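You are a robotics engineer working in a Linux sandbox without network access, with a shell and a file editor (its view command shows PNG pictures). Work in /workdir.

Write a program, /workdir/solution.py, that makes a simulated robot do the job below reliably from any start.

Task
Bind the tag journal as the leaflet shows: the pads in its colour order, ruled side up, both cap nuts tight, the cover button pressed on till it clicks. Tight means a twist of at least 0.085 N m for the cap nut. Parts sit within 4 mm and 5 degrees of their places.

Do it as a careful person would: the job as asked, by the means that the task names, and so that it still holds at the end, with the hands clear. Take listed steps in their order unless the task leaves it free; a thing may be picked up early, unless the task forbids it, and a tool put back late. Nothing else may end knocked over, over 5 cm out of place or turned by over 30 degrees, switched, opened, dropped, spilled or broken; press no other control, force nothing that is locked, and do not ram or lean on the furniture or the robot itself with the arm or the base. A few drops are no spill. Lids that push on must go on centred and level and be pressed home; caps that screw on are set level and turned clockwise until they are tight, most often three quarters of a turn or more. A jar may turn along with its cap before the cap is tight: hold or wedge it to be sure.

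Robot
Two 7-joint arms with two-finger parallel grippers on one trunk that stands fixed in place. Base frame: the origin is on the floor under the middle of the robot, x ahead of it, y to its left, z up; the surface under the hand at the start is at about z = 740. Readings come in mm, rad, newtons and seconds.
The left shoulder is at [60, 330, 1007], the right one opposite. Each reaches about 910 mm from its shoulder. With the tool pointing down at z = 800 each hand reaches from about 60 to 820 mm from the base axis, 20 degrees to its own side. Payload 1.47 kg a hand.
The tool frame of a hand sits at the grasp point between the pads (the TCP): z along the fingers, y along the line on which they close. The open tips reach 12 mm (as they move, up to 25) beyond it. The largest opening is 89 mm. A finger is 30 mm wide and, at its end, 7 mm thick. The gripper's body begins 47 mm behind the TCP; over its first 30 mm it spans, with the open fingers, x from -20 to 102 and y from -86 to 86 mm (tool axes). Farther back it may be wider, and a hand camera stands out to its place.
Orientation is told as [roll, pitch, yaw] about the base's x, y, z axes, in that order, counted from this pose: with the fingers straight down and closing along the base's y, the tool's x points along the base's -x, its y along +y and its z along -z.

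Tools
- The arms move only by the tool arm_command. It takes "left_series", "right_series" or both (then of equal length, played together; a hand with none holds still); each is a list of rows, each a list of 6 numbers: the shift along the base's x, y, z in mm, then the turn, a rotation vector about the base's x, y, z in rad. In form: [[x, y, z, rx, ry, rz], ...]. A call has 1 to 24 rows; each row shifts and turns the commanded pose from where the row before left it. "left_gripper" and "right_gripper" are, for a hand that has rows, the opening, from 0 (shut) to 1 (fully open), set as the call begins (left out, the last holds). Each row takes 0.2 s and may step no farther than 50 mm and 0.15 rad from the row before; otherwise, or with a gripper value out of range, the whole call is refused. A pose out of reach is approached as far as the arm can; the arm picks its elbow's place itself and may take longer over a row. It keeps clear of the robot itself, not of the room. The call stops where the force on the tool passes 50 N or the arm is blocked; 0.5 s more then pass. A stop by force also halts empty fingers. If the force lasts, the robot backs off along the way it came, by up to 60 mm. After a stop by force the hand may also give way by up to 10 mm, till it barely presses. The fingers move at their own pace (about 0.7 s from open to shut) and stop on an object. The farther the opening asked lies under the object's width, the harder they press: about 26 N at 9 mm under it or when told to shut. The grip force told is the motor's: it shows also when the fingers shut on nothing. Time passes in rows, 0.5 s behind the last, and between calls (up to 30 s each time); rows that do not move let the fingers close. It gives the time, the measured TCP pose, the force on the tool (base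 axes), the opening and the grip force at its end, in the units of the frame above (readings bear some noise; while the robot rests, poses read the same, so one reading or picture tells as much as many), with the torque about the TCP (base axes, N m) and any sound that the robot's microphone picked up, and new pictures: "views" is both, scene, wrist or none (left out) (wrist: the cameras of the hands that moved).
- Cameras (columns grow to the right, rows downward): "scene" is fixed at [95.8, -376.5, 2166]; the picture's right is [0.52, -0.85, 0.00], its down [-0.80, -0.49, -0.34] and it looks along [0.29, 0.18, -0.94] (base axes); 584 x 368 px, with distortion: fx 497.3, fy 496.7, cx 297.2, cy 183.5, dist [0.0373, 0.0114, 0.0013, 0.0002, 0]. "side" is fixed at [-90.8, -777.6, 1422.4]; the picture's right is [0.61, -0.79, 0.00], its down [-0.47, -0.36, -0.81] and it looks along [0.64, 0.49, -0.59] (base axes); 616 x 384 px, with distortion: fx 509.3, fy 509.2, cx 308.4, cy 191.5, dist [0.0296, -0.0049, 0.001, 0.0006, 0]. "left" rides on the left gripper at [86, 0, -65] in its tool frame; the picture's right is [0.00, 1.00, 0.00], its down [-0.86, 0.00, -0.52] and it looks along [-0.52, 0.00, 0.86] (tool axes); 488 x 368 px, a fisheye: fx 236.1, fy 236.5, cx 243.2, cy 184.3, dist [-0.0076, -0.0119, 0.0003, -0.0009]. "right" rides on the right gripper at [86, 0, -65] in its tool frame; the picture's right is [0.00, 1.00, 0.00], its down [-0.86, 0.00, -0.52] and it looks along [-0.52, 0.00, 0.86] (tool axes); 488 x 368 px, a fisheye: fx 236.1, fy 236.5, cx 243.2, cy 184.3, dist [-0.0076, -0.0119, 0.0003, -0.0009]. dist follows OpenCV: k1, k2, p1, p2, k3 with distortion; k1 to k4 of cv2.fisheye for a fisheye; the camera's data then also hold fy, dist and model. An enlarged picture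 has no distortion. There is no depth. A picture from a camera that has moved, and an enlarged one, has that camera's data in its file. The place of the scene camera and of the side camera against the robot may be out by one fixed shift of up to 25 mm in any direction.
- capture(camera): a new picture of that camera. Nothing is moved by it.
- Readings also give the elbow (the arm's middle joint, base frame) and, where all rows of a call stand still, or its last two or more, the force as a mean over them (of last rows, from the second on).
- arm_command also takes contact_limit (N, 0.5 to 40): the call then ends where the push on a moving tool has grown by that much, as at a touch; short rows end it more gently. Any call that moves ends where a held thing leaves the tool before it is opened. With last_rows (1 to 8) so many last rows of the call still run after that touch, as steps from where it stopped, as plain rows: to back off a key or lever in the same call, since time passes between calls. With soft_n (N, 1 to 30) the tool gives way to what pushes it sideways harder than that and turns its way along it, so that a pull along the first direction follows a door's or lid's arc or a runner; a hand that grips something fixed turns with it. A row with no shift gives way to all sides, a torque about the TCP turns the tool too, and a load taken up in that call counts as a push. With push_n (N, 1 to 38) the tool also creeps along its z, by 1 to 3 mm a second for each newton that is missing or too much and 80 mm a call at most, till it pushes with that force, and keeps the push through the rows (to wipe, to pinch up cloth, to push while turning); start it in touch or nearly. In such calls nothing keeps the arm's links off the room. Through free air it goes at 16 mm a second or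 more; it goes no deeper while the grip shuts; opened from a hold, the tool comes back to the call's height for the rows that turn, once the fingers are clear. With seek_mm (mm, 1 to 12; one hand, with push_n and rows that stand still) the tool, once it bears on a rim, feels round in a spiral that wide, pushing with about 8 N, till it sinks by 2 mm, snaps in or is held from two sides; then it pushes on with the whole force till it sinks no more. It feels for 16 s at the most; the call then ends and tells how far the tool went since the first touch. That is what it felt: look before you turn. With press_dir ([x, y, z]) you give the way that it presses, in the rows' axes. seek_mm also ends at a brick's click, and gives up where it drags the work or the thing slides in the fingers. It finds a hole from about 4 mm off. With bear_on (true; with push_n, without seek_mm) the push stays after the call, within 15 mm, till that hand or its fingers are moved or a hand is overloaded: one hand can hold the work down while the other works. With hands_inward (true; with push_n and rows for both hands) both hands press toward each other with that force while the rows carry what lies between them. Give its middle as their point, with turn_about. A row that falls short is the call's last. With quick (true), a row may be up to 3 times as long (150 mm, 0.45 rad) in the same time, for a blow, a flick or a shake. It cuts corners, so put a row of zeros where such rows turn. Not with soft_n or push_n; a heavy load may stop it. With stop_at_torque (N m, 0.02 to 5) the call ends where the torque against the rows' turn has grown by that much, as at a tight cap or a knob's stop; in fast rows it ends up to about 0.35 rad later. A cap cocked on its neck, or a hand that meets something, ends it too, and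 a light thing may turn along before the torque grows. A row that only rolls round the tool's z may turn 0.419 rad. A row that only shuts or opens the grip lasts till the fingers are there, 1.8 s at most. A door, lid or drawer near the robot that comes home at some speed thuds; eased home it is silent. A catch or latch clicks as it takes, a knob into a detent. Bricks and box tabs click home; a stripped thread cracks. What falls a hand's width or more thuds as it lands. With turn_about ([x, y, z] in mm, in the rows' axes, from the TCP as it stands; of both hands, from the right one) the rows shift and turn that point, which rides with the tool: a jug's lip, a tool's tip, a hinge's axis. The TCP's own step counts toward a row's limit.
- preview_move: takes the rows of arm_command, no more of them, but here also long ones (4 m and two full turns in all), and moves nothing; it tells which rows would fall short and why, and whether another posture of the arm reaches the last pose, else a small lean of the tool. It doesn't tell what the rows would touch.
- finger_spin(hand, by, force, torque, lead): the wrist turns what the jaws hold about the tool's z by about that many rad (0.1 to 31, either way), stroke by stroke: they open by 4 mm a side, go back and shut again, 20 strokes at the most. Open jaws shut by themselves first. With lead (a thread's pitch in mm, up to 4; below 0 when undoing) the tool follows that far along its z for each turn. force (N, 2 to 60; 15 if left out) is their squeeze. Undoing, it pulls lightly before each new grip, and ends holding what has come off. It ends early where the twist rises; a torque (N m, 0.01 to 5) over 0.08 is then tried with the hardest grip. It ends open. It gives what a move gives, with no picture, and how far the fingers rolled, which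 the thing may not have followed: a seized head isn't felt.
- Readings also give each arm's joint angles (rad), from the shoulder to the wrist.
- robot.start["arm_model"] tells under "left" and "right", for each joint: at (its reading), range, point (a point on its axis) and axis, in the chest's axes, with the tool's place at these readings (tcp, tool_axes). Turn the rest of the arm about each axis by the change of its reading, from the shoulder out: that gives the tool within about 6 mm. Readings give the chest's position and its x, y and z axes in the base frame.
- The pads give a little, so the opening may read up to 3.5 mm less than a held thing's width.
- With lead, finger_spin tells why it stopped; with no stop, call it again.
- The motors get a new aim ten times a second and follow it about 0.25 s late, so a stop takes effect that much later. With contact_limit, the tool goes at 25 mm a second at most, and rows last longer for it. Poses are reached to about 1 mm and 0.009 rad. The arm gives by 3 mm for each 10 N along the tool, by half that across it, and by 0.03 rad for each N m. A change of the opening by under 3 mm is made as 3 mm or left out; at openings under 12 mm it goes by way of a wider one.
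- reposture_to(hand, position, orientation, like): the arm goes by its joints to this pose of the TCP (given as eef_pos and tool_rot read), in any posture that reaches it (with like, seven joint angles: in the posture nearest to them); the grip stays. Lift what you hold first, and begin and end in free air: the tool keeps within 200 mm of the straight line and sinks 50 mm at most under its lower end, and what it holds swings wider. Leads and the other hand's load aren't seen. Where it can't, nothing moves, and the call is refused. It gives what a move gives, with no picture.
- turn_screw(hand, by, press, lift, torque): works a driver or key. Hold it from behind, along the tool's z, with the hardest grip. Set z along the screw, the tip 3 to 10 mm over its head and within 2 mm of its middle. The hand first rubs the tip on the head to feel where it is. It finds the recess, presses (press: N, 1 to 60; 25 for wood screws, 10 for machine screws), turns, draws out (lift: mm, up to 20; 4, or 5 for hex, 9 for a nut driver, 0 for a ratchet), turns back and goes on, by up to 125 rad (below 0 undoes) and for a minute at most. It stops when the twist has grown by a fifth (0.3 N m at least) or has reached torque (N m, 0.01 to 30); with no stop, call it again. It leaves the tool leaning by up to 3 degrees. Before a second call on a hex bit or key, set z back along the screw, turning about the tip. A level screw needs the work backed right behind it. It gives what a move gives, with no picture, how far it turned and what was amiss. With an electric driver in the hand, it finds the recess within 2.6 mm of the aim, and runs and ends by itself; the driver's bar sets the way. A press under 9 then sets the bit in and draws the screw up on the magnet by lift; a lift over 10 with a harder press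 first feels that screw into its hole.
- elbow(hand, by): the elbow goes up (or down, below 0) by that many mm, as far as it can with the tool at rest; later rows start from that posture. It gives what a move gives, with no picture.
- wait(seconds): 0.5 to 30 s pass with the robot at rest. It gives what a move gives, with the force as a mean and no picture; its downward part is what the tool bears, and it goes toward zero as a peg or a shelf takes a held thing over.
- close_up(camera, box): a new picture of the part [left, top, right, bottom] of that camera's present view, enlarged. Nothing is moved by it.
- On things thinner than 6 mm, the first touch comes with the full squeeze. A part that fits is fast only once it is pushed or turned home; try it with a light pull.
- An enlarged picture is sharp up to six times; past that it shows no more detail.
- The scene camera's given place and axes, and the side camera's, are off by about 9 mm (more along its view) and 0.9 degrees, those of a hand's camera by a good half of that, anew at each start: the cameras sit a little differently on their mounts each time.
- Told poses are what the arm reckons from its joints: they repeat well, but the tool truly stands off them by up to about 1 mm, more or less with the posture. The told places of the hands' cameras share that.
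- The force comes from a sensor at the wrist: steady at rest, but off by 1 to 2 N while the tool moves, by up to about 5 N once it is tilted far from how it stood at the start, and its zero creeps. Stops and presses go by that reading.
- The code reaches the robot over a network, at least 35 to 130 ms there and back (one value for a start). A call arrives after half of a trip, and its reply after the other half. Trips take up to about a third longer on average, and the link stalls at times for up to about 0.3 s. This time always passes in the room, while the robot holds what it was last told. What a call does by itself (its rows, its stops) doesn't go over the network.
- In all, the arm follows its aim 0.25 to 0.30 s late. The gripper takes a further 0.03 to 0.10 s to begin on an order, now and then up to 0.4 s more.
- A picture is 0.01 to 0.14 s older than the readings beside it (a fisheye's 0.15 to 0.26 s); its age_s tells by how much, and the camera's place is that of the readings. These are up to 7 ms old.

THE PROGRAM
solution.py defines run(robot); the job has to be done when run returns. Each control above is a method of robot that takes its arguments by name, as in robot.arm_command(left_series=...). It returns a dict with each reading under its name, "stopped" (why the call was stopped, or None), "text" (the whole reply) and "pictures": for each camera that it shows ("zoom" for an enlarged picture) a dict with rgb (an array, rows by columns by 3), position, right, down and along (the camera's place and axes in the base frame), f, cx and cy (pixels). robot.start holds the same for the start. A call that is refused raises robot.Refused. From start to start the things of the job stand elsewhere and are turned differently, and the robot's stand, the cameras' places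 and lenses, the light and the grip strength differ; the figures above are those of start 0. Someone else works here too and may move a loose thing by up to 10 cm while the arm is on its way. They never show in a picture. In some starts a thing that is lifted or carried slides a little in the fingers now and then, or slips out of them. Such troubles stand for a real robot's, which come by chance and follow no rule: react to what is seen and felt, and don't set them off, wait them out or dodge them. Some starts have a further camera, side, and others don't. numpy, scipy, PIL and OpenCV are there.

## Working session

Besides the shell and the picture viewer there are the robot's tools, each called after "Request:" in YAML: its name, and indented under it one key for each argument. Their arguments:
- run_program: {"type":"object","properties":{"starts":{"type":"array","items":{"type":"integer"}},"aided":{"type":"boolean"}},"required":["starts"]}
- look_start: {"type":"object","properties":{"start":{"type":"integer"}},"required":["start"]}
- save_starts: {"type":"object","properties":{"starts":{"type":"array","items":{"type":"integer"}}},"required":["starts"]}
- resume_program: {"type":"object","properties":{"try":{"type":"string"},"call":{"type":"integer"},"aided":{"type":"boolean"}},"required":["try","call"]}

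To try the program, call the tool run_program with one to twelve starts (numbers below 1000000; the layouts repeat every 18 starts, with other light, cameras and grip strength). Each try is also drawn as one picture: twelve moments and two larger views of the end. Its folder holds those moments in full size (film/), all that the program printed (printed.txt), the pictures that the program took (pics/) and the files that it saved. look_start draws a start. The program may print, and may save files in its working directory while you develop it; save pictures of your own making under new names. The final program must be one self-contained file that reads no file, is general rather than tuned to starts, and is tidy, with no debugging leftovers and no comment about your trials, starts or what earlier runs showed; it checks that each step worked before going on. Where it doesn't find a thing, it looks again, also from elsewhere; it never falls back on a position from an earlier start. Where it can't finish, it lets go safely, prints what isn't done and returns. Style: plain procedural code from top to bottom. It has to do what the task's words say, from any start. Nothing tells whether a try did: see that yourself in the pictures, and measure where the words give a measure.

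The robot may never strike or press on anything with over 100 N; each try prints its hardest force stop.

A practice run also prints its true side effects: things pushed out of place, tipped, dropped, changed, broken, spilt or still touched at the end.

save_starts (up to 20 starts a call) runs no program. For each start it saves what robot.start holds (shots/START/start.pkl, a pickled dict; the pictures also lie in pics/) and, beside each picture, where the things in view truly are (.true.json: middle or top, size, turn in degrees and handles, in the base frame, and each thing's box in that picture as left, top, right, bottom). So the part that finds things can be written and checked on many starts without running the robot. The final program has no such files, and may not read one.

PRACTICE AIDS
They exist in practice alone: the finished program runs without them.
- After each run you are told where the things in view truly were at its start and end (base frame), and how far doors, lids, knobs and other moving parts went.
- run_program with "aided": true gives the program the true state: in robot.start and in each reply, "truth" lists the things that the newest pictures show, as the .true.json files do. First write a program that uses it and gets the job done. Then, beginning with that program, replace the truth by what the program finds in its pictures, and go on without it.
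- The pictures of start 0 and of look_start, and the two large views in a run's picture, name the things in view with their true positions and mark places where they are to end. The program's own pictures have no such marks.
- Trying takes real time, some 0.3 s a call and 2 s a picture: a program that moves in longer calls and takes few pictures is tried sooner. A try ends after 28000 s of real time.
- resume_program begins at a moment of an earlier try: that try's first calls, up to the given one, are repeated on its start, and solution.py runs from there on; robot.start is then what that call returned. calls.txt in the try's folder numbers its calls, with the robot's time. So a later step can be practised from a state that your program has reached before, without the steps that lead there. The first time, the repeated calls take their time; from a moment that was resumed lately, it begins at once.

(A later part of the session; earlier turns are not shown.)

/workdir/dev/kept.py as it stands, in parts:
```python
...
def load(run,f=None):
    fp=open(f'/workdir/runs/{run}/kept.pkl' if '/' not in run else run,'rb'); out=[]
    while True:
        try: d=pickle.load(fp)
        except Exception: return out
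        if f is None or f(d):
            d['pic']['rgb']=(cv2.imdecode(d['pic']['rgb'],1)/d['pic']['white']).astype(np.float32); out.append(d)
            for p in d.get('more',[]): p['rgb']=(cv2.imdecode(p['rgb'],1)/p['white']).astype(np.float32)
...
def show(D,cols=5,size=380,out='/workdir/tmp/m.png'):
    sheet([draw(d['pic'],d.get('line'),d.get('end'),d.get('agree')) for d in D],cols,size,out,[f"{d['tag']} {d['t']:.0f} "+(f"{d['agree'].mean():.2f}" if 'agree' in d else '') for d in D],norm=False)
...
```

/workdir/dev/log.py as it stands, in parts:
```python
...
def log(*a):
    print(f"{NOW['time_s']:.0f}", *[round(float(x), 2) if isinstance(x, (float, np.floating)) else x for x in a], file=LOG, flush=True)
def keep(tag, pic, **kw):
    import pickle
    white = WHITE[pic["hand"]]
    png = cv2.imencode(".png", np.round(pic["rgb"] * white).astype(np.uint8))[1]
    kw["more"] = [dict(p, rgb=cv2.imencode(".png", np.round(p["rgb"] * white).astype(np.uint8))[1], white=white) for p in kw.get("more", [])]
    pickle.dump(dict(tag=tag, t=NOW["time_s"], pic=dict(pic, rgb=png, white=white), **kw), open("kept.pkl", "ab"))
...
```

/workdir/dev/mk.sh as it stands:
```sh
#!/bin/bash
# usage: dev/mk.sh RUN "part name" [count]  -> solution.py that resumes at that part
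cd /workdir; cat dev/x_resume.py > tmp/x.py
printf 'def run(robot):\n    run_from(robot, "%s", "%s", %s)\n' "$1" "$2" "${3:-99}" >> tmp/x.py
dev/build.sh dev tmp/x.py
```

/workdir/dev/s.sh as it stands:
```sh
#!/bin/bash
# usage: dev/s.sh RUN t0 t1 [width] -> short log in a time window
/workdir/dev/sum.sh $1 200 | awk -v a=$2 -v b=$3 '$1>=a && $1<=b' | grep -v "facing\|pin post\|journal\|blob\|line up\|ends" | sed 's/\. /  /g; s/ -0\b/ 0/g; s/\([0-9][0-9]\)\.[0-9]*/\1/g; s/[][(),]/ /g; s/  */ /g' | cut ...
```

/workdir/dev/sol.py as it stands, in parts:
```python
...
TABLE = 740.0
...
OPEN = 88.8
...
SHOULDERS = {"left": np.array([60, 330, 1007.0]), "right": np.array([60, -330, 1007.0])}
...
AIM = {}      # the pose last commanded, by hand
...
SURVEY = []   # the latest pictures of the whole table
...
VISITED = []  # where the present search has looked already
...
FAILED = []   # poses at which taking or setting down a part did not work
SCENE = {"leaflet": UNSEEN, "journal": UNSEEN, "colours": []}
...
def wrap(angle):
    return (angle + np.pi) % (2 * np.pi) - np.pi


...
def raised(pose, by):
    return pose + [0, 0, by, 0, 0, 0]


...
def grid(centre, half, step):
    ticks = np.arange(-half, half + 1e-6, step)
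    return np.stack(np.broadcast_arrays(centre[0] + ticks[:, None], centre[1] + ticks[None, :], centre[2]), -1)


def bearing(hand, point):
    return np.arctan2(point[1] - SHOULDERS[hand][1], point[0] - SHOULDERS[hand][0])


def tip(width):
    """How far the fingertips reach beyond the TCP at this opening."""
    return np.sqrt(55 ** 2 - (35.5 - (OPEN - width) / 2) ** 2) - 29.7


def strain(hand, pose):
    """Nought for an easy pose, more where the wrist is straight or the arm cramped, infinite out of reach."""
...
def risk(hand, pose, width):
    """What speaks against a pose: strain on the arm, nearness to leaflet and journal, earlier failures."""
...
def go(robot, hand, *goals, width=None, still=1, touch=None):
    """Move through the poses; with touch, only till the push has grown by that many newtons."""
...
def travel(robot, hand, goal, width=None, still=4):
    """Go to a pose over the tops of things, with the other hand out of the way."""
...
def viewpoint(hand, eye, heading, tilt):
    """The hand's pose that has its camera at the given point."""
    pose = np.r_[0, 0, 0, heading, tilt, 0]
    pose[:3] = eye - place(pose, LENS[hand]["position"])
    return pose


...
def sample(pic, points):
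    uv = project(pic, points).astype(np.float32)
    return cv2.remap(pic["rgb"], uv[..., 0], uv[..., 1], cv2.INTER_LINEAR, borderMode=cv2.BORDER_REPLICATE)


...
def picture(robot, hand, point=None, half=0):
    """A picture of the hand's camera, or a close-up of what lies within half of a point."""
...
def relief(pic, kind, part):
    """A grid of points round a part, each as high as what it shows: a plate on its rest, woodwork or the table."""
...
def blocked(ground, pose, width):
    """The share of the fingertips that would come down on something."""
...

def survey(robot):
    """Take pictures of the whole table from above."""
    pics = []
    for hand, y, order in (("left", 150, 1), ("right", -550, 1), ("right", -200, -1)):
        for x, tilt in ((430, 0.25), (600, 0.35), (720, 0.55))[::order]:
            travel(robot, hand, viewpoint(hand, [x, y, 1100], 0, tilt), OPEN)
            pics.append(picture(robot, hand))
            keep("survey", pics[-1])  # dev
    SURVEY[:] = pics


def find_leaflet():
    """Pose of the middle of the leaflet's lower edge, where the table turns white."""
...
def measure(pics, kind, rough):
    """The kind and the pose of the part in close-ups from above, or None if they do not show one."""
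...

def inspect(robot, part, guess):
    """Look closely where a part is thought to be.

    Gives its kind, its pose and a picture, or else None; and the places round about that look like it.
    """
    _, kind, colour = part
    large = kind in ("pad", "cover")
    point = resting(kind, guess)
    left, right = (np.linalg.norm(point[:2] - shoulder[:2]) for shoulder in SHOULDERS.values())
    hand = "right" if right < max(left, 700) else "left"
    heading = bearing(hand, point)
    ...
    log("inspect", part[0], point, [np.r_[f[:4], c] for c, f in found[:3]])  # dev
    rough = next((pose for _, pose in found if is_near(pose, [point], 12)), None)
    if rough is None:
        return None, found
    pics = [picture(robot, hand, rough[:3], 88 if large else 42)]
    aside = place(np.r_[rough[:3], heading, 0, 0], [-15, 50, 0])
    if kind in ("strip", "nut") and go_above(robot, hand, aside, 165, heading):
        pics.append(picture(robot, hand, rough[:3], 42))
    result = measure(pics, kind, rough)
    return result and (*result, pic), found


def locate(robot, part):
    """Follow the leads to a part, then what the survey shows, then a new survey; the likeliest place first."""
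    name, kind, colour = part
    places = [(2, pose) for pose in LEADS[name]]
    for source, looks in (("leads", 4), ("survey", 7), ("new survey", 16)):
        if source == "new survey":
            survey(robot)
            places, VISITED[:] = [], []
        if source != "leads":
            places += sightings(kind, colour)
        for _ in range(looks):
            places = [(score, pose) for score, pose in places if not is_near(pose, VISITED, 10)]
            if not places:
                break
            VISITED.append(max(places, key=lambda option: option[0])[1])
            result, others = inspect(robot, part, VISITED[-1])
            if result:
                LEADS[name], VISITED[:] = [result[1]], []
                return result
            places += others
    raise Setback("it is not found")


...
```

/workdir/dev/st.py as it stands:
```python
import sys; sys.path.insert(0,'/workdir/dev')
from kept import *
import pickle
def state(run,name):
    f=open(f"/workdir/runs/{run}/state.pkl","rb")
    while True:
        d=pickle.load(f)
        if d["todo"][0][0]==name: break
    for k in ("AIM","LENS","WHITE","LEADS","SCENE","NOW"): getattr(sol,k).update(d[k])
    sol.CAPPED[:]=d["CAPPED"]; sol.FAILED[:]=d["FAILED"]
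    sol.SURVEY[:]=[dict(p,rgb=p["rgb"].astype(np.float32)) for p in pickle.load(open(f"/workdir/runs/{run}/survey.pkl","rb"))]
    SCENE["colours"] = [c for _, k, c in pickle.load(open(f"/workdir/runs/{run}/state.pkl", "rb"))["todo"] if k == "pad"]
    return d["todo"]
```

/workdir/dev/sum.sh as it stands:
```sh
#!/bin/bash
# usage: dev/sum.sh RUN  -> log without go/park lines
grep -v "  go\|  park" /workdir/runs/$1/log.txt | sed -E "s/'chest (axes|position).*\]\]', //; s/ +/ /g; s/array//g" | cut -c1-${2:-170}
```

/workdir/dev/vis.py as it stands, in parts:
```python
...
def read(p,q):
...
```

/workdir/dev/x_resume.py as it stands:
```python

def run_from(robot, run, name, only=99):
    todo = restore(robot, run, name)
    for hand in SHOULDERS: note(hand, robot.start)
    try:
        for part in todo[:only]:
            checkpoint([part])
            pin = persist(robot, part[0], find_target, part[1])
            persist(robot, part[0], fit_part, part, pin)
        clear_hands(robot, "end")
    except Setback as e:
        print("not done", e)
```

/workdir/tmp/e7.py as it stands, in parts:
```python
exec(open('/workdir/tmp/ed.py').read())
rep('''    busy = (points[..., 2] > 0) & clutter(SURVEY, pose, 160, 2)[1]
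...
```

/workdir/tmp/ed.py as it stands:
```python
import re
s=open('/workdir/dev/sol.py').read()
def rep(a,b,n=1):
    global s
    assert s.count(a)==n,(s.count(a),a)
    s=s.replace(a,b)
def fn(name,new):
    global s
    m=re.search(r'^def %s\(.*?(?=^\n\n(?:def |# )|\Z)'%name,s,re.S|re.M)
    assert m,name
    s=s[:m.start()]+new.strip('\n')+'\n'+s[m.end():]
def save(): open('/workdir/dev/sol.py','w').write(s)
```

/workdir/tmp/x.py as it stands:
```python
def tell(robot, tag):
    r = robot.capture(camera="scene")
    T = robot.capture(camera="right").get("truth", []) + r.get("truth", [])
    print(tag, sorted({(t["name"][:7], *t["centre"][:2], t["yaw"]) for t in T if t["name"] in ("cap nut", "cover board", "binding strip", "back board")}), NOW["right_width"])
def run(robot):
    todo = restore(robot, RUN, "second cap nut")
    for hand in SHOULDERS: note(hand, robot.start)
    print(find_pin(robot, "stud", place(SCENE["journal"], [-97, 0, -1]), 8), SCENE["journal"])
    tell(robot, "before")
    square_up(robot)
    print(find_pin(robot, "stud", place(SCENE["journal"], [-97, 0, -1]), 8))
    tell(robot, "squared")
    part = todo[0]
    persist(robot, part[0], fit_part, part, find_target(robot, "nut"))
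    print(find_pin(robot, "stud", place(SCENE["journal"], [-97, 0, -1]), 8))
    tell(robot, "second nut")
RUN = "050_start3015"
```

Request:
run_program:
  starts: [1806,1807,1808,1809,1810,1811,1812,1814]
  aided: true

```text
start 1806: the program ran to its end; ended at 1390 s after 619 calls; force stops 0; side effects: none; picture: runs/052_start1806/film.png
truly, at the start (base frame, mm): paper pad middle [518.0, 132.0, 757.0], turned -66.0 degrees; paper pad middle [510.0, -423.0, 757.0], turned -82.0 degrees; paper pad middle [596.0, -26.0, 757.0], turned -64.0 degrees; paper pad middle [481.0, 212.0, 757.0], turned -66.0 degrees; paper pad middle [534.0, -597.0, 757.0], turned -82.0 degrees; paper pad middle [500.0, -336.0, 757.0], turned -81.0 degrees; paper pad middle [555.0, 52.0, 757.0], turned -66.0 degrees; cover board middle [521.0, -510.0, 758.0], turned -82.0 degrees; binding strip middle [734.0, 80.0, 756.0], turned -64.0 degrees; cap nut middle [859.0, 102.0, 747.0], turned -27.0 degrees; cap nut middle [733.0, -263.0, 747.0], turned 43.0 degrees; cover button middle [792.0, -244.0, 746.0], turned -138.0 degrees; paper rest middle [535.0, 92.0, 747.0], turned -65.0 degrees; back board middle [615.0, -200.0, 783.0], turned -90.0 degrees; fittings board middle [749.0, 48.0, 747.0], turned -64.0 degrees
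truly, at the end (base frame, mm): paper pad middle [616.0, -199.0, 759.0], turned -90.0 degrees; paper pad middle [616.0, -199.0, 765.0], turned -90.0 degrees; paper pad middle [617.0, -199.0, 771.0], turned -90.0 degrees; paper pad middle [617.0, -199.0, 777.0], turned -90.0 degrees; paper pad middle [616.0, -199.0, 783.0], turned -90.0 degrees; paper pad middle [616.0, -199.0, 789.0], turned -90.0 degrees; paper pad middle [617.0, -199.0, 795.0], turned -90.0 degrees; cover board middle [616.0, -199.0, 802.0], turned -90.0 degrees; binding strip middle [678.0, -200.0, 804.0], turned -90.0 degrees; cap nut middle [678.0, -217.0, 814.0], turned 141.0 degrees; cap nut middle [678.0, -181.0, 814.0], turned 34.0 degrees; cover button middle [581.0, -199.0, 808.0], turned -56.0 degrees; paper rest middle [512.0, -467.0, 747.0], turned -82.0 degrees
pad 1: forced drop
pad 2: forced drop
pad 3: forced drop
pad 4: forced drop
pad 5: forced drop
pad 7: forced drop
cover: forced drop
cover: forced drop
strip: forced drop
strip: forced drop
strip: something is in the fingers' way
first cap nut: forced drop
second cap nut: forced drop
button: forced drop
button: forced drop
The journal is bound.

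start 1807: the program ran to its end; ended at 1462 s after 663 calls; force stops 0; side effects: none; picture: runs/052_start1807/film.png
truly, at the start (base frame, mm): paper pad middle [493.0, 117.0, 757.0], turned -101.0 degrees; paper pad middle [492.0, -409.0, 757.0], turned -112.0 degrees; paper pad middle [467.0, -58.0, 757.0], turned -98.0 degrees; paper pad middle [507.0, 203.0, 757.0], turned -101.0 degrees; paper pad middle [425.0, -572.0, 757.0], turned -112.0 degrees; paper pad middle [528.0, -329.0, 757.0], turned -111.0 degrees; paper pad middle [478.0, 30.0, 757.0], turned -101.0 degrees; cover board middle [458.0, -491.0, 758.0], turned -112.0 degrees; binding strip middle [635.0, 40.0, 756.0], turned -61.0 degrees; cap nut middle [687.0, -197.0, 747.0], turned -116.0 degrees; cap nut middle [702.0, -99.0, 747.0], turned -156.0 degrees; cover button middle [668.0, -622.0, 750.0], turned -80.0 degrees; back board middle [565.0, -200.0, 783.0], turned -90.0 degrees; paper rest middle [484.0, 74.0, 747.0], turned -100.0 degrees; paper rest middle [472.0, -449.0, 747.0], turned -112.0 degrees; fittings board middle [652.0, 9.0, 747.0], turned -61.0 degrees
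truly, at the end (base frame, mm): paper pad middle [566.0, -200.0, 759.0], turned -90.0 degrees; paper pad middle [566.0, -200.0, 765.0], turned -91.0 degrees; paper pad middle [566.0, -200.0, 771.0], turned -91.0 degrees; paper pad middle [566.0, -200.0, 777.0], turned -91.0 degrees; paper pad middle [566.0, -200.0, 783.0], turned -91.0 degrees; paper pad middle [566.0, -199.0, 789.0], turned -91.0 degrees; paper pad middle [566.0, -199.0, 795.0], turned -91.0 degrees; cover board middle [565.0, -200.0, 802.0], turned -90.0 degrees; binding strip middle [627.0, -200.0, 804.0], turned -92.0 degrees; cap nut middle [628.0, -182.0, 814.0], turned -27.0 degrees; cap nut middle [627.0, -218.0, 814.0], turned 169.0 degrees; cover button middle [530.0, -200.0, 808.0], turned -76.0 degrees; paper rest middle [472.0, -449.0, 747.0], turned -112.0 degrees; fittings board middle [678.0, -538.0, 743.0], turned -79.0 degrees
pad 1: forced drop
pad 2: forced drop
pad 2: stopped in row 4 (right hand): the held thing left the tool
pad 3: forced drop
pad 5: forced drop
pad 6: stopped in row 5 (right hand): the held thing left the tool
pad 6: forced drop
pad 7: forced drop
cover: stopped in row 4 (right hand): the held thing left the tool
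cover: forced drop
strip: stopped in row 3 (right hand): the held thing left the tool
strip: forced drop
first cap nut: forced drop
first cap nut: forced drop
button: forced drop
button: forced drop
The journal is bound.

start 1808: the program ran to its end; ended at 1877 s after 1081 calls; force stops 0; side effects: none; picture: runs/052_start1808/film.png
truly, at the start (base frame, mm): paper pad middle [539.0, 222.0, 757.0], turned -86.0 degrees; paper pad middle [427.0, -313.0, 757.0], turned -84.0 degrees; paper pad middle [559.0, 47.0, 757.0], turned -84.0 degrees; paper pad middle [531.0, 310.0, 757.0], turned -86.0 degrees; paper pad middle [446.0, -488.0, 757.0], turned -84.0 degrees; paper pad middle [419.0, -226.0, 757.0], turned -83.0 degrees; paper pad middle [547.0, 134.0, 757.0], turned -86.0 degrees; cover board middle [436.0, -401.0, 758.0], turned -84.0 degrees; binding strip middle [737.0, 181.0, 756.0], turned -97.0 degrees; cap nut middle [649.0, -233.0, 747.0], turned 18.0 degrees; cover button middle [610.0, -195.0, 746.0], turned 167.0 degrees; back board middle [565.0, -100.0, 783.0], turned -90.0 degrees; paper rest middle [541.0, 178.0, 747.0], turned -85.0 degrees; paper rest middle [428.0, -357.0, 747.0], turned -84.0 degrees; fittings board middle [733.0, 146.0, 747.0], turned -97.0 degrees; leaflet middle [905.0, -185.0, 873.0], turned -93.0 degrees
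truly, at the end (base frame, mm): paper pad middle [567.0, -99.0, 759.0], turned -90.0 degrees; paper pad middle [566.0, -100.0, 765.0], turned -89.0 degrees; paper pad middle [566.0, -100.0, 771.0], turned -90.0 degrees; paper pad middle [566.0, -99.0, 777.0], turned -90.0 degrees; paper pad middle [567.0, -99.0, 783.0], turned -90.0 degrees; paper pad middle [566.0, -99.0, 789.0], turned -90.0 degrees; paper pad middle [566.0, -99.0, 795.0], turned -91.0 degrees; cover board middle [566.0, -100.0, 802.0], turned -90.0 degrees; binding strip middle [616.0, 117.0, 752.0], turned -67.0 degrees; cap nut middle [841.0, 245.0, 747.0], turned 147.0 degrees; cap nut middle [649.0, -233.0, 747.0], turned 18.0 degrees; cover button middle [610.0, -195.0, 746.0], turned 167.0 degrees; paper rest middle [428.0, -357.0, 747.0], turned -84.0 degrees; fittings board middle [697.0, -400.0, 743.0], turned -90.0 degrees
pad 1: forced drop
pad 1: stopped in row 6 (right hand): the held thing left the tool
pad 1: the fingers did not close on it
pad 3: forced drop
pad 4: forced drop
pad 5: forced drop
pad 6: stopped in row 6 (right hand): the held thing left the tool
pad 6: forced drop
pad 7: forced drop
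cover: forced drop
cover: stopped in row 10 (right hand): the held thing left the tool
cover: forced drop
strip: forced drop
strip: stopped in row 3 (left hand): the held thing left the tool
strip: forced drop
strip: it is not found
strip: it is not found
strip: it is not found
strip: it is not found
strip: it is not found
strip: it is not found
strip: it is not found
strip: it is not found
strip: it is not found
Not done: strip, first cap nut, second cap nut, button

start 1809: the program ran to its end; ended at 2260 s after 1227 calls; force stops 0; side effects: none; picture: runs/052_start1809/film.png
truly, at the start (base frame, mm): paper pad middle [491.0, 92.0, 757.0], turned -77.0 degrees; paper pad middle [573.0, -402.0, 757.0], turned -101.0 degrees; paper pad middle [540.0, -77.0, 757.0], turned -74.0 degrees; paper pad middle [469.0, 177.0, 757.0], turned -77.0 degrees; paper pad middle [539.0, -575.0, 757.0], turned -101.0 degrees; paper pad middle [592.0, -316.0, 757.0], turned -100.0 degrees; paper pad middle [514.0, 7.0, 757.0], turned -77.0 degrees; cover board middle [556.0, -488.0, 758.0], turned -101.0 degrees; binding strip middle [762.0, 108.0, 756.0], turned -63.0 degrees; cap nut middle [698.0, -198.0, 747.0], turned -135.0 degrees; cap nut middle [742.0, -156.0, 747.0], turned 163.0 degrees; cover button middle [726.0, -365.0, 746.0], turned 39.0 degrees; paper rest middle [501.0, 49.0, 747.0], turned -75.0 degrees; fittings board middle [778.0, 77.0, 747.0], turned -63.0 degrees; paper rest middle [561.0, -444.0, 747.0], turned -101.0 degrees
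truly, at the end (base frame, mm): paper pad middle [566.0, -200.0, 759.0], turned -90.0 degrees; paper pad middle [566.0, -200.0, 765.0], turned -90.0 degrees; paper pad middle [566.0, -200.0, 771.0], turned -90.0 degrees; paper pad middle [566.0, -200.0, 777.0], turned -91.0 degrees; paper pad middle [566.0, -200.0, 783.0], turned -90.0 degrees; paper pad middle [565.0, -200.0, 789.0], turned -90.0 degrees; paper pad middle [566.0, -200.0, 795.0], turned -90.0 degrees; cover board middle [565.0, -201.0, 802.0], turned -90.0 degrees; binding strip middle [628.0, -200.0, 804.0], turned -90.0 degrees; cap nut middle [627.0, -218.0, 814.0], turned -154.0 degrees; cap nut middle [627.0, -182.0, 814.0], turned 145.0 degrees; cover button middle [610.0, -310.0, 751.0], turned 170.0 degrees; paper rest middle [561.0, -448.0, 747.0], turned -102.0 degrees; fittings board middle [697.0, -500.0, 743.0], turned -90.0 degrees
pad 1: forced drop
pad 3: forced drop
pad 3: stopped in row 5 (right hand): the held thing left the tool
pad 4: forced drop
pad 5: forced drop
pad 6: forced drop
pad 7: forced drop
pad 7: stopped in row 5 (right hand): the held thing left the tool
cover: forced drop
cover: forced drop
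strip: forced drop
strip: the fingers did not close on it
strip: forced drop
first cap nut: forced drop
first cap nut: forced drop
second cap nut: forced drop
second cap nut: forced drop
button: forced drop
button: it is not found
button: it is not found
button: it is not found
button: it is not found
button: the fingers did not close on it
button: something is in the fingers' way
button: the fingers did not close on it
button: it is not found
button: it is not found
button: the fingers did not close on it
button: the fingers did not close on it
Not done: button

start 1810: the program ran to its end; ended at 2616 s after 1609 calls; force stops 0; side effects: none; picture: runs/052_start1810/film.png
truly, at the start (base frame, mm): paper pad middle [541.0, 174.0, 757.0], turned -87.0 degrees; paper pad middle [463.0, -359.0, 757.0], turned -95.0 degrees; paper pad middle [558.0, -1.0, 757.0], turned -85.0 degrees; paper pad middle [535.0, 262.0, 757.0], turned -87.0 degrees; paper pad middle [448.0, -534.0, 757.0], turned -95.0 degrees; paper pad middle [472.0, -271.0, 757.0], turned -93.0 degrees; paper pad middle [548.0, 86.0, 757.0], turned -87.0 degrees; cover board middle [455.0, -446.0, 758.0], turned -95.0 degrees; binding strip middle [670.0, 183.0, 756.0], turned -95.0 degrees; cap nut middle [794.0, 94.0, 747.0], turned -79.0 degrees; cap nut middle [681.0, -290.0, 747.0], turned -100.0 degrees; cover button middle [802.0, -485.0, 746.0], turned -20.0 degrees; back board middle [565.0, -150.0, 783.0], turned -90.0 degrees; paper rest middle [543.0, 130.0, 747.0], turned -86.0 degrees; paper rest middle [456.0, -402.0, 747.0], turned -95.0 degrees
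truly, at the end (base frame, mm): paper pad middle [566.0, -150.0, 759.0], turned -90.0 degrees; paper pad middle [566.0, -150.0, 765.0], turned -90.0 degrees; paper pad middle [565.0, -150.0, 771.0], turned -90.0 degrees; paper pad middle [566.0, -150.0, 777.0], turned -90.0 degrees; paper pad middle [566.0, -150.0, 783.0], turned -91.0 degrees; paper pad middle [566.0, -150.0, 789.0], turned -91.0 degrees; paper pad middle [566.0, -151.0, 795.0], turned -90.0 degrees; cover board middle [566.0, -151.0, 802.0], turned -89.0 degrees; binding strip middle [628.0, -150.0, 804.0], turned -89.0 degrees; cap nut middle [841.0, 499.0, 747.0], turned 73.0 degrees; cap nut middle [627.0, -133.0, 814.0], turned -153.0 degrees; cover button middle [802.0, -485.0, 746.0], turned -20.0 degrees; paper rest middle [456.0, -402.0, 747.0], turned -95.0 degrees; fittings board middle [697.0, -450.0, 743.0], turned -90.0 degrees
pad 1: forced drop
pad 2: forced drop
pad 3: forced drop
pad 4: forced drop
pad 4: stopped in row 6 (left hand): the held thing left the tool
pad 5: stopped in row 4 (right hand): the held thing left the tool
pad 6: forced drop
pad 7: forced drop
cover: forced drop
cover: forced drop
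strip: forced drop
strip: forced drop
strip: something is in the fingers' way
first cap nut: forced drop
first cap nut: forced drop
second cap nut: forced drop
second cap nut: forced drop
second cap nut: it is not found
second cap nut: it is not found
second cap nut: it is not found
second cap nut: it is not found
second cap nut: it is not found
second cap nut: it is not found
second cap nut: it is not found
second cap nut: it is not found
second cap nut: it is not found
second cap nut: it is not found
Not done: second cap nut, button

start 1811: the program ran to its end; ended at 1370 s after 616 calls; force stops 0; side effects: none; picture: runs/052_start1811/film.png
truly, at the start (base frame, mm): paper pad middle [508.0, 129.0, 757.0], turned -82.0 degrees; paper pad middle [582.0, -418.0, 757.0], turned -97.0 degrees; paper pad middle [541.0, -44.0, 757.0], turned -79.0 degrees; paper pad middle [493.0, 216.0, 757.0], turned -82.0 degrees; paper pad middle [561.0, -593.0, 757.0], turned -97.0 degrees; paper pad middle [595.0, -331.0, 757.0], turned -96.0 degrees; paper pad middle [522.0, 43.0, 757.0], turned -82.0 degrees; cover board middle [571.0, -506.0, 758.0], turned -97.0 degrees; binding strip middle [777.0, 126.0, 756.0], turned -118.0 degrees; cap nut middle [648.0, -112.0, 747.0], turned -141.0 degrees; cap nut middle [515.0, -715.0, 747.0], turned 20.0 degrees; cover button middle [707.0, -287.0, 746.0], turned -30.0 degrees; back board middle [565.0, -200.0, 783.0], turned -90.0 degrees; paper rest middle [514.0, 86.0, 747.0], turned -80.0 degrees; paper rest middle [574.0, -462.0, 747.0], turned -97.0 degrees
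truly, at the end (base frame, mm): paper pad middle [566.0, -200.0, 759.0], turned -90.0 degrees; paper pad middle [566.0, -200.0, 765.0], turned -90.0 degrees; paper pad middle [566.0, -200.0, 771.0], turned -90.0 degrees; paper pad middle [566.0, -200.0, 777.0], turned -90.0 degrees; paper pad middle [566.0, -200.0, 783.0], turned -90.0 degrees; paper pad middle [566.0, -200.0, 789.0], turned -91.0 degrees; paper pad middle [566.0, -200.0, 795.0], turned -90.0 degrees; cover board middle [566.0, -200.0, 802.0], turned -90.0 degrees; binding strip middle [628.0, -201.0, 804.0], turned -91.0 degrees; cap nut middle [628.0, -218.0, 814.0], turned 169.0 degrees; cap nut middle [628.0, -182.0, 814.0], turned -133.0 degrees; cover button middle [531.0, -200.0, 808.0], turned -15.0 degrees; paper rest middle [575.0, -464.0, 747.0], turned -97.0 degrees; fittings board middle [697.0, -500.0, 743.0], turned -90.0 degrees
pad 1: forced drop
pad 2: forced drop
pad 3: forced drop
pad 4: forced drop
pad 5: forced drop
pad 6: forced drop
pad 7: forced drop
cover: forced drop
cover: forced drop
strip: forced drop
strip: forced drop
first cap nut: forced drop
first cap nut: forced drop
button: the fingers did not close on it
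The journal is bound.

start 1812: the program ran to its end; ended at 1550 s after 774 calls; force stops 0; side effects: none; picture: runs/052_start1812/film.png
truly, at the start (base frame, mm): paper pad middle [496.0, 114.0, 757.0], turned -102.0 degrees; paper pad middle [478.0, -438.0, 757.0], turned -75.0 degrees; paper pad middle [467.0, -60.0, 757.0], turned -100.0 degrees; paper pad middle [512.0, 200.0, 757.0], turned -102.0 degrees; paper pad middle [524.0, -608.0, 757.0], turned -75.0 degrees; paper pad middle [457.0, -353.0, 757.0], turned -74.0 degrees; paper pad middle [479.0, 27.0, 757.0], turned -102.0 degrees; cover board middle [501.0, -523.0, 758.0], turned -75.0 degrees; binding strip middle [641.0, 19.0, 756.0], turned -81.0 degrees; cap nut middle [615.0, -43.0, 747.0], turned 95.0 degrees; cap nut middle [750.0, -361.0, 747.0], turned -62.0 degrees; cover button middle [686.0, -289.0, 746.0], turned -71.0 degrees; back board middle [565.0, -200.0, 783.0], turned -90.0 degrees; paper rest middle [486.0, 71.0, 747.0], turned -101.0 degrees; fittings board middle [647.0, -15.0, 747.0], turned -81.0 degrees; paper rest middle [486.0, -482.0, 747.0], turned -75.0 degrees
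truly, at the end (base frame, mm): paper pad middle [566.0, -198.0, 759.0], turned -91.0 degrees; paper pad middle [566.0, -198.0, 765.0], turned -91.0 degrees; paper pad middle [567.0, -198.0, 771.0], turned -91.0 degrees; paper pad middle [567.0, -198.0, 777.0], turned -91.0 degrees; paper pad middle [566.0, -197.0, 783.0], turned -91.0 degrees; paper pad middle [566.0, -197.0, 789.0], turned -91.0 degrees; paper pad middle [566.0, -197.0, 795.0], turned -92.0 degrees; cover board middle [566.0, -197.0, 802.0], turned -92.0 degrees; binding strip middle [627.0, -199.0, 804.0], turned -91.0 degrees; cap nut middle [628.0, -181.0, 814.0], turned 171.0 degrees; cap nut middle [628.0, -217.0, 814.0], turned -37.0 degrees; cover button middle [531.0, -196.0, 808.0], turned -108.0 degrees; paper rest middle [491.0, -480.0, 747.0], turned -73.0 degrees; fittings board middle [697.0, -500.0, 743.0], turned -90.0 degrees
pad 1: forced drop
pad 2: forced drop
pad 3: forced drop
pad 4: forced drop
pad 5: forced drop
pad 5: something is in the fingers' way
pad 6: forced drop
cover: forced drop
cover: forced drop
strip: forced drop
strip: forced drop
first cap nut: forced drop
first cap nut: something is in the fingers' way
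first cap nut: forced drop
button: forced drop
button: forced drop
button: stopped in row 9 (right hand): the held thing left the tool
The journal is bound.

start 1814: the program ran to its end; ended at 1471 s after 659 calls; force stops 0; side effects: none; picture: runs/052_start1814/film.png
truly, at the start (base frame, mm): paper pad middle [618.0, 144.0, 757.0], turned -91.0 degrees; paper pad middle [647.0, -423.0, 757.0], turned -80.0 degrees; paper pad middle [621.0, -32.0, 757.0], turned -89.0 degrees; paper pad middle [619.0, 232.0, 757.0], turned -91.0 degrees; paper pad middle [676.0, -596.0, 757.0], turned -80.0 degrees; paper pad middle [634.0, -335.0, 757.0], turned -79.0 degrees; paper pad middle [618.0, 56.0, 757.0], turned -91.0 degrees; cover board middle [661.0, -509.0, 758.0], turned -80.0 degrees; binding strip middle [862.0, 112.0, 756.0], turned -90.0 degrees; cap nut middle [706.0, -123.0, 747.0], turned 155.0 degrees; cap nut middle [534.0, -225.0, 747.0], turned 41.0 degrees; cover button middle [764.0, -297.0, 746.0], turned 168.0 degrees; back board middle [665.0, -200.0, 783.0], turned -90.0 degrees; paper rest middle [651.0, -467.0, 747.0], turned -80.0 degrees; fittings board middle [797.0, -500.0, 743.0], turned -90.0 degrees; paper rest middle [617.0, 100.0, 747.0], turned -90.0 degrees
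truly, at the end (base frame, mm): paper pad middle [666.0, -199.0, 759.0], turned -91.0 degrees; paper pad middle [667.0, -199.0, 765.0], turned -91.0 degrees; paper pad middle [666.0, -199.0, 771.0], turned -91.0 degrees; paper pad middle [667.0, -200.0, 777.0], turned -91.0 degrees; paper pad middle [666.0, -199.0, 783.0], turned -91.0 degrees; paper pad middle [667.0, -199.0, 789.0], turned -91.0 degrees; paper pad middle [667.0, -199.0, 795.0], turned -91.0 degrees; cover board middle [665.0, -200.0, 802.0], turned -91.0 degrees; binding strip middle [727.0, -200.0, 804.0], turned -91.0 degrees; cap nut middle [727.0, -218.0, 814.0], turned 11.0 degrees; cap nut middle [728.0, -182.0, 814.0], turned 11.0 degrees; cover button middle [630.0, -199.0, 808.0], turned 172.0 degrees; paper rest middle [651.0, -465.0, 747.0], turned -80.0 degrees
pad 1: forced drop
pad 2: forced drop
pad 3: forced drop
pad 4: forced drop
pad 5: forced drop
pad 6: forced drop
pad 7: forced drop
cover: forced drop
cover: forced drop
strip: forced drop
strip: forced drop
first cap nut: forced drop
first cap nut: forced drop
second cap nut: forced drop
second cap nut: forced drop
button: the fingers did not close on it
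The journal is bound.
```

```bash
cd /workdir && for r in 1808 1809 1810; do t=$(grep "DROP" runs/052_start$r/log.txt | tail -1 | cut -d' ' -f1); echo == $r $t; dev/s.sh 052_start$r $t $((t+26)) 150; done; dev/s.sh 052_start1809 1350 2300 130 | grep -v inspect | head -50
```

```text
== 1808 782
782 DROP strip 603 125 808 0.16 0.61 0.06 
784 SETBACK strip forced drop
794 inspect strip 603 126 756 612 118 756 0.16 0.58 
797 inspect strip 702 168 756 620 117 756 0.42 0.44 
800 inspect strip 612 118 756 613 116 756 0.16 0.6 
803 measure strip 609 117 748 0.14 0 0.41 0.49 0.5 0.52 0.51 0.37 0.48 0.43 0.36 0.52 
== 1809 1446
1446 DROP button 624 -279 843 0.25 0 0 
1448 SETBACK button forced drop
1455 inspect button 623 -278 748 617 -305 748 0 0.42 590 -219 815 0 0.26 571 -291 748 0 0.24 
1458 inspect button 727 -364 748 
1461 inspect button 617 -305 748 618 -304 748 0 0.43 589 -222 815 0 0.23 571 -291 748 0 0.23 
1461 measure button 619 -304 744 0 0 0 0.43 0.43 0.35 0.42 
1464 inspect button 590 -219 815 585 -212 815 0 0.45 615 -313 748 0 0.19 
1464 measure button 585 -210 825 0 0 0 0.38 0.42 0.38 0.48 
1469 inspect button 575 -503 748 
1471 inspect button 572 -475 748 
== 1810 1184
1184 DROP lying nut 600 11 806 0.79 0.18 0 
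1186 SETBACK second cap nut forced drop
1196 inspect second cap nut 600 11 748 648 -121 748 0 0.05 
1199 inspect second cap nut 650 29 748 646 -105 748 0 0.01 559 -98 759 0 0.04 
1202 inspect second cap nut 646 -105 759 646 -111 815 0 0.3 616 -113 759 0 0.27 514 -115 759 0 0.24 
1208 inspect second cap nut 616 -113 759 620 -113 815 0 0.34 544 -114 815 0 0.2 515 -115 759 0 0.05 
1392 spin 0.1 627 -218 834 -1.47 0.01 0.01 0.0 'fingers rolled: 12' 'strokes: 5' 
1415 spin 0.1 627 -218 836 0.18 0 0.01 0.0 'fingers rolled: 1.623' 'strokes: 4' 'stopped: the twist at the wrist rose to the torqu
1427 spin 0.15 627 -218 836 0.41 0 0 0.0 'fingers rolled: 0.017' 'strokes: 2' 'stopped: the twist at the wrist rose to the torque 
1429 seated nut 0.29 0.52 -1.51 0 0 0 0.52 0.98 0.98 
1429 PART button
1432 pin stud 531 -200 806 0.96 1.0
1437 measure button 727 -364 747 0 0 0 1. 
1437 grasp button 0.06 right 727 -364 768 0.52 0 0 True
1444 pick button right 727 -364 768 0.52 0 0 0.14 21
1446 DROP button 624 -279 843 0.25 0 0 
1448 SETBACK button forced drop
1461 measure button 619 -304 744 0 0 0 0.43 0.43 0.35 0.42 
1464 measure button 585 -210 825 0 0 0 0.38 0.42 0.38 0.48 
1527 measure button 584 -190 819 0 0 0 0.48 0.43 0.53 0.53 
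1530 measure button 619 -304 747 0 0 0 0.42 0.47 0.33 0.43 
1537 measure button 585 -210 824 0 0 0 0.45 0.48 0.35 0.43 
1539 measure button 584 -209 822 0 0 0 0.47 0.47 0.43 0.45 
1545 measure button 619 -303 742 0 0 0 0.52 0.47 0.42 0.5 
1555 measure button 584 -187 808 0 0 0 0.55 0.5 0.47 0.4 
1557 SETBACK button it is not found
1572 measure button 583 -189 821 0 0 0 0.35 0.35 0.45 0.38 
1609 measure button 585 -190 833 0 0 0 0.4 0.4 0.33 0.47 
1612 measure button 619 -304 740 0 0 0 0.5 0.43 0.38 0.47 
1621 measure button 584 -210 824 0 0 0 0.38 0.37 0.4 0.43 
1623 measure button 585 -209 821 0 0 0 0.42 0.4 0.45 0.43 
1629 SETBACK button it is not found
1658 measure button 583 -190 825 0 0 0 0.45 0.45 0.5 0.45 
1696 measure button 584 -190 825 0 0 0 0.45 0.5 0.43 0.42 
1699 measure button 618 -304 749 0 0 0 0.47 0.42 0.45 0.33 
1702 measure button 619 -304 744 0 0 0 0.5 0.38 0.5 0.47 
1710 measure button 584 -213 807 0 0 0 0.42 0.45 0.53 0.42 
1712 SETBACK button it is not found
1764 measure button 584 -190 818 0 0 0 0.55 0.42 0.33 0.48 
1767 measure button 618 -304 754 0 0 0 0.53 0.48 0.47 0.47 
1770 measure button 619 -304 745 0 0 0 0.42 0.4 0.45 0.43 
1775 measure button 584 -210 824 0 0 0 0.35 0.33 0.38 0.42 
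1780 SETBACK button it is not found
1831 measure button 584 -190 826 0 0 0 0.48 0.57 0.48 0.48 
1831 grasp leaning button 2.12 right 584 -190 835 0.26 0 0 False
1838 pick leaning button right 584 -190 835 0.26 0 0 0.94 12
1840 SETBACK button the fingers did not close on it
1849 measure button 584 -191 824 0 0 0 0.48 0.42 0.38 0.47 
1852 measure button 618 -302 765 0 0 0 0.4 0.42 0.42 0.43 
1855 measure button 585 -211 826 0 0 0 0.43 0.43 0.37 0.52 
1857 measure button 584 -209 823 0 0 0 0.4 0.43 0.53 0.45 
1866 measure button 619 -304 749 0 0 0 0.43 0.4 0.42 0.43 
1915 measure button 584 -209 817 0 0 0 0.45 0.38 0.45 0.32 
1918 measure button 619 -304 743 0 0 0 0.57 0.4 0.35 0.47 
1918 grasp leaning button 6.98 right 625 -293 768 -2.09 0 0 False
1928 pick leaning button right 625 -293 768 -2.09 0 0 9.94 13
```

```bash
cd /workdir && cat > tmp/a.py <<'E'
exec(open('/workdir/dev/st.py').read())
A=load('052_start1808',lambda d:799<d['t']<804)
B=load('052_start1809',lambda d:1460<d['t']<1465)
print([(d['tag'],d['t']) for d in A[:3]+B])
f=[d for d in B if d['tag']=='fit']
show([A[0],A[1],dict(A[2],pic=A[2]['more'][0]),B[0],f[0],f[-1]],3,500)
E
python3 tmp/a.py
```

```text
[('wide', 800.1), ('fit', 803.0), ('fit', 803.0), ('wide', 1460.8), ('fit', 1460.8), ('fit', 1460.8), ('fit', 1460.8), ('fit', 1460.8), ('wide', 1463.7), ('fit', 1463.7), ('fit', 1463.7), ('fit', 1463.7), ('fit', 1463.7)]
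```

View /workdir/tmp/m.png

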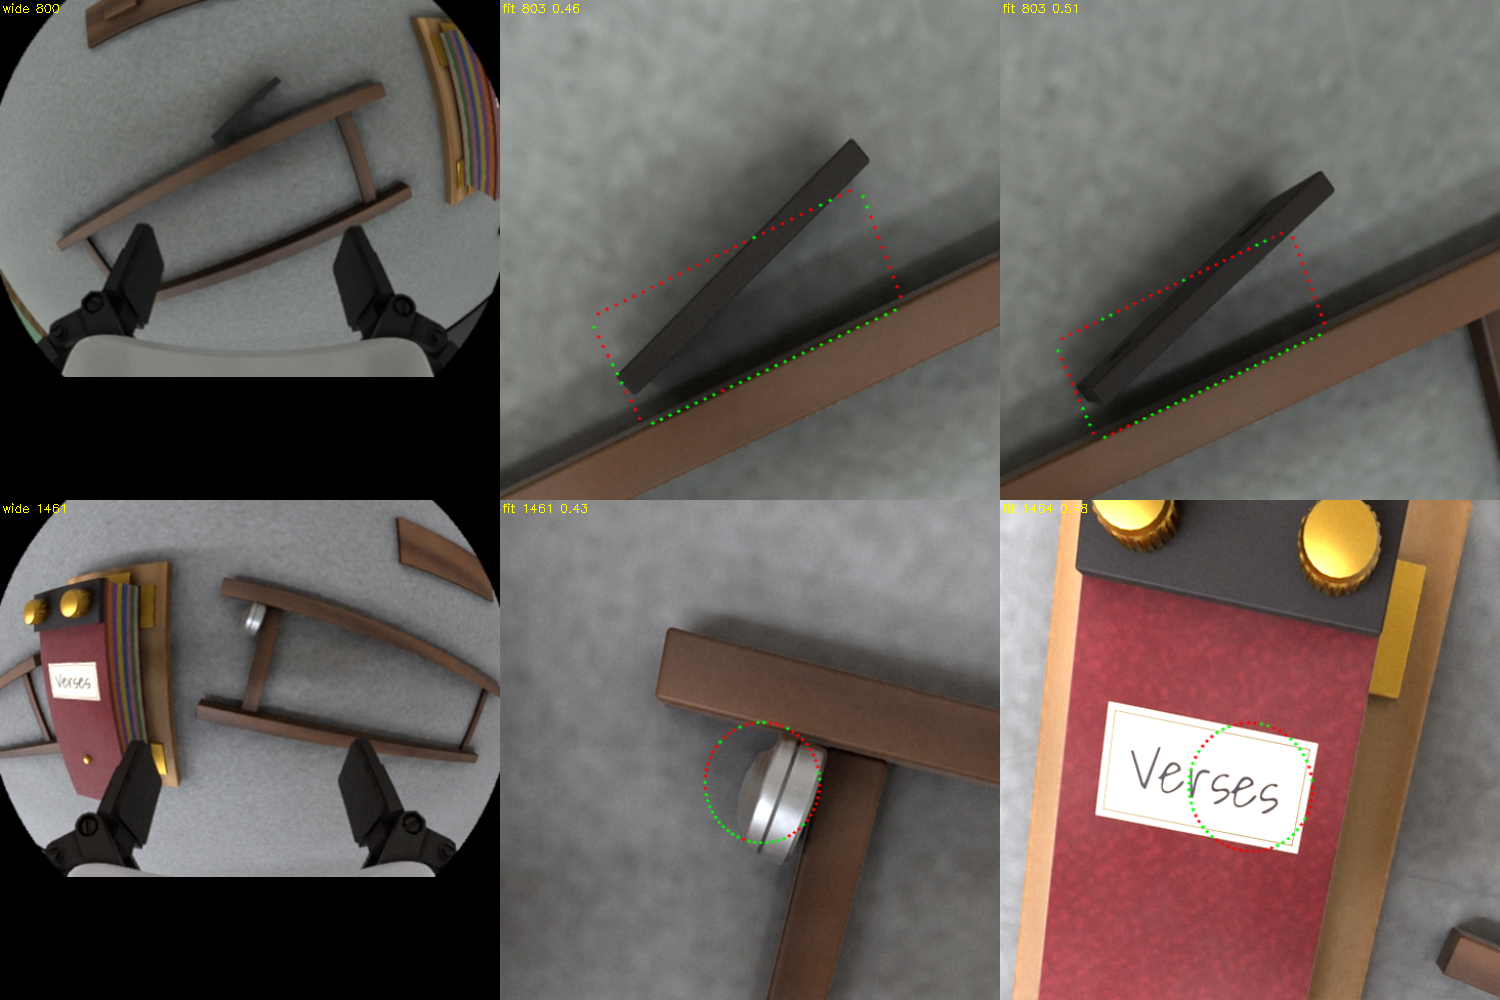

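```bash
cd /workdir && cat > tmp/a.py <<'E'
exec(open('/workdir/tmp/ed.py').read())
fn('survey','''def survey(robot, lanes):
    """Take pictures of the table from above, along lanes at these values of y."""
    pics = []
    for y, (x, tilt) in itertools.product(lanes, ((430, 0.25), (600, 0.35), (720, 0.55))):
        hand = "left" if y > 0 else "right"
        view = viewpoint(hand, [x, y, 1100], 0, tilt)
        if strain(hand, view) < np.inf:
            travel(robot, hand, view, OPEN)
            pics.append(picture(robot, hand))
            keep("survey", pics[-1])  # dev
    SURVEY[:] = pics
''')
rep('''    survey(robot)
    SCENE["leaflet"] = find_leaflet()''','''    survey(robot, (150, -550, -200))
    SCENE["leaflet"] = find_leaflet()''')
rep('''            survey(robot)
''','''            survey(robot, (450, 150, -780, -500, -200))
''')
rep('''def inspect(robot, part, guess):
    """Look closely where a part is thought to be.
''','''def tip_over(robot, kind, rough, pic):
    """Brush across what may be a part standing on edge, just above the height of the things that lie flat."""
    gx, gy = np.gradient(cv2.GaussianBlur(np.log(sample(pic, grid(rough, 12, 0.5)).mean(-1) + 2), (0, 0), 1))
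    across, ground, options = np.angle(((gx + 1j * gy) ** 2).sum()) / 2, relief(pic, kind, rough), []
    for hand, side, turn in itertools.product(SHOULDERS, (-1, 1), (-np.pi / 2, np.pi / 2)):
        twist, along = wrap(across + turn - bearing(hand, rough)), side * np.r_[np.cos(across), np.sin(across), 0, 0, 0, 0]
        start = np.r_[rough[:2], TABLE + 16 + tip(0), bearing(hand, rough) + twist, 0, 0] - 28 * along
        cost = (risk(hand, start, 0) + risk(hand, start + 40 * along, 0) + 0.1 * abs(twist) + (hand == "left")
                + 3 * blocked(ground, raised(start + 45 * along, -15), 0))
        options.append((cost, hand, start, along))
    cost, hand, start, along = min(options, key=lambda option: option[0])
    log("tip over", cost, hand, start, along[:2])  # dev
    if cost < np.inf:
        FAILED.append(start)
        travel(robot, hand, raised(start, 40), 0, still=1)
        go(robot, hand, start, touch=4)
        go(robot, hand, AIM[hand] + 40 * along, touch=4)
        go(robot, hand, raised(AIM[hand], 40))


def inspect(robot, part, guess, thorough):
    """Look closely where a part is thought to be; if thorough, tip over what resembles it but does not lie flat.
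''')
rep('''    result = measure(pics, kind, rough)
    return result''','''    result = measure(pics, kind, rough)
    if thorough and not result and kind in ("strip", "button"):
        tip_over(robot, kind, rough, pic)
    return result''')
rep('''inspect(robot, part, VISITED[-1])''','''inspect(robot, part, VISITED[-1], source == "new survey")''')
rep('''        twist, along = wrap(across + turn - bearing(hand, rough)), side * np.r_[np.cos(across), np.sin(across), 0, 0, 0, 0]
''','''        twist = wrap(across + turn - bearing(hand, rough))
        along = side * np.r_[np.cos(across), np.sin(across), 0, 0, 0, 0]
''')
save()
E
python3 tmp/a.py; awk '$2>783 && $2<791 && /reposture/' runs/052_start1808/calls.txt;  awk '$2>1447 && $2<1455 && /reposture/' runs/052_start1809/calls.txt; awk '$2>1185 && $2<1193 && /reposture/' runs/052_start1810/calls.txt; dev/mk.sh 052_start1808 strip 1
```

```text
460 788.6 s reposture_to
662 1450.7 s reposture_to
582 1189.4 s reposture_to
1339 solution.py
```

Request:
resume_program:
  try: "runs/052_start1808"
  call: 460
  aided: true

```text
start 1808: the program ran to its end; ended at 1115 s after 177 calls; force stops 0; side effects: none; picture: runs/053_start1808/film.png
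truly, at the start (base frame, mm): paper pad middle [539.0, 222.0, 757.0], turned -86.0 degrees; paper pad middle [427.0, -313.0, 757.0], turned -84.0 degrees; paper pad middle [559.0, 47.0, 757.0], turned -84.0 degrees; paper pad middle [531.0, 310.0, 757.0], turned -86.0 degrees; paper pad middle [446.0, -488.0, 757.0], turned -84.0 degrees; paper pad middle [419.0, -226.0, 757.0], turned -83.0 degrees; paper pad middle [547.0, 134.0, 757.0], turned -86.0 degrees; cover board middle [436.0, -401.0, 758.0], turned -84.0 degrees; binding strip middle [737.0, 181.0, 756.0], turned -97.0 degrees; cap nut middle [649.0, -233.0, 747.0], turned 18.0 degrees; cover button middle [610.0, -195.0, 746.0], turned 167.0 degrees; back board middle [565.0, -100.0, 783.0], turned -90.0 degrees; paper rest middle [541.0, 178.0, 747.0], turned -85.0 degrees; paper rest middle [428.0, -357.0, 747.0], turned -84.0 degrees; fittings board middle [733.0, 146.0, 747.0], turned -97.0 degrees; leaflet middle [905.0, -185.0, 873.0], turned -93.0 degrees
truly, at the end (base frame, mm): paper pad middle [567.0, -99.0, 759.0], turned -90.0 degrees; paper pad middle [566.0, -100.0, 765.0], turned -89.0 degrees; paper pad middle [566.0, -100.0, 771.0], turned -90.0 degrees; paper pad middle [566.0, -99.0, 777.0], turned -90.0 degrees; paper pad middle [567.0, -99.0, 783.0], turned -90.0 degrees; paper pad middle [566.0, -99.0, 789.0], turned -90.0 degrees; paper pad middle [566.0, -99.0, 795.0], turned -91.0 degrees; cover board middle [566.0, -100.0, 802.0], turned -90.0 degrees; binding strip middle [628.0, -100.0, 804.0], turned -89.0 degrees; cap nut middle [841.0, 245.0, 747.0], turned 147.0 degrees; cap nut middle [649.0, -233.0, 747.0], turned 18.0 degrees; cover button middle [610.0,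 -195.0, 746.0], turned 167.0 degrees; paper rest middle [428.0, -357.0, 747.0], turned -84.0 degrees; fittings board middle [697.0, -400.0, 743.0], turned -90.0 degrees
strip: it is not found
```

```bash
cd /workdir && dev/s.sh 053_start1808 0 9999 130 | head -60; dev/mk.sh 052_start1809 button 1
```

```text
789 PART strip
807 inspect strip 737 180 756 
815 inspect strip 428 -446 756 412 -454 756 0.1 0.33 
817 inspect strip 420 -359 756 
820 inspect strip 409 -271 756 
824 inspect strip 559 88 756 609 115 756 0.37 0.43 529 14 756 0.05 0.27 512 79 756 0.16 0.2 
834 inspect strip 552 179 756 611 122 756 0.1 0.35 
837 inspect strip 545 265 756 506 271 756 0.05 0.24 606 152 756 0.1 0.08 
900 inspect strip 615 117 756 612 117 756 0.16 0.59 
903 measure strip 608 120 748 0.27 0.08 0.71 0.42 0.52 0.45 0.5 0.46 0.5 0.47 0.55 0.58 
903 tip over 1.09 left 586 109 780 -1.27 0 0 0.95 0.3 
924 inspect strip 802 -849 756 807 -861 756 1.52 0.28 879 -857 756 -1.47 0.24 742 -854 756 1.2 0.21 
928 inspect strip 602 -846 756 
937 inspect strip 953 635 756 
946 inspect strip 807 -861 756 801 -858 756 -1.52 0.32 880 -841 756 0.84 0.32 741 -853 756 1.52 0.18 
950 measure strip 799 -855 766 -1.66 0.04 0.13 0.32 0.31 0.25 0.38 0.33 0.33 0.32 0.27 0.26 
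950 tip over inf left 803 -886 780 -3.09 0 0 -0.05 1 
955 inspect strip 742 -854 756 712 -870 756 -1.52 0.35 870 -853 756 0 0.2 
958 inspect strip 712 -870 756 839 -860 756 0 0.12 
961 inspect strip 839 -860 756 884 -852 756 -1.47 0.34 812 -857 756 1.52 0.32 764 -854 756 1.47 0.18 
965 inspect strip 764 -854 756 708 -853 756 1.52 0.23 883 -848 756 0.84 0.2 
968 inspect strip 708 -853 756 702 -870 756 -1.52 0.3 836 -851 756 0.05 0.07 
968 SETBACK strip it is not found
1039 inspect strip 631 120 756 628 121 756 0.37 0.66 
1042 measure strip 627 121 744 0.4 0.03 0.02 1. 
1042 grasp strip 2.65 right 628 122 765 0.41 0.3 0.02 False
1059 pick strip right 628 122 765 0.41 0.3 0.02 -1.48 58
1065 aside right 441 39 765 0.7 0.31 0 0.99
1080 inspect strip 440 40 756 440 38 756 0.73 0.86 457 -77 756 0.05 0.1 
1082 measure strip 439 40 743 0.71 0.16 0 0.89 
1082 grasp strip 0.17 right 436 42 760 0.71 0 0 True
1091 pick strip right 436 42 760 0.71 0 0 0.67 58
1095 in hand strip 3.99 0.35 -17 0.01 0 0 0.25 0.88 0.51 0.01 0 0 0.96 
1102 lower -1.03 True
1109 inspect strip 628 -99 810 628 -98 810 0 0.77 621 -158 756 1.52 0.34 
1111 measure strip 627 -99 804 0.01 0.2 0.02 0.83 0.82 0.82 0.82 0.86 
1111 seated strip -0.38 0.34 -2.62 0 0.2 0.02 
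1339 solution.py
```

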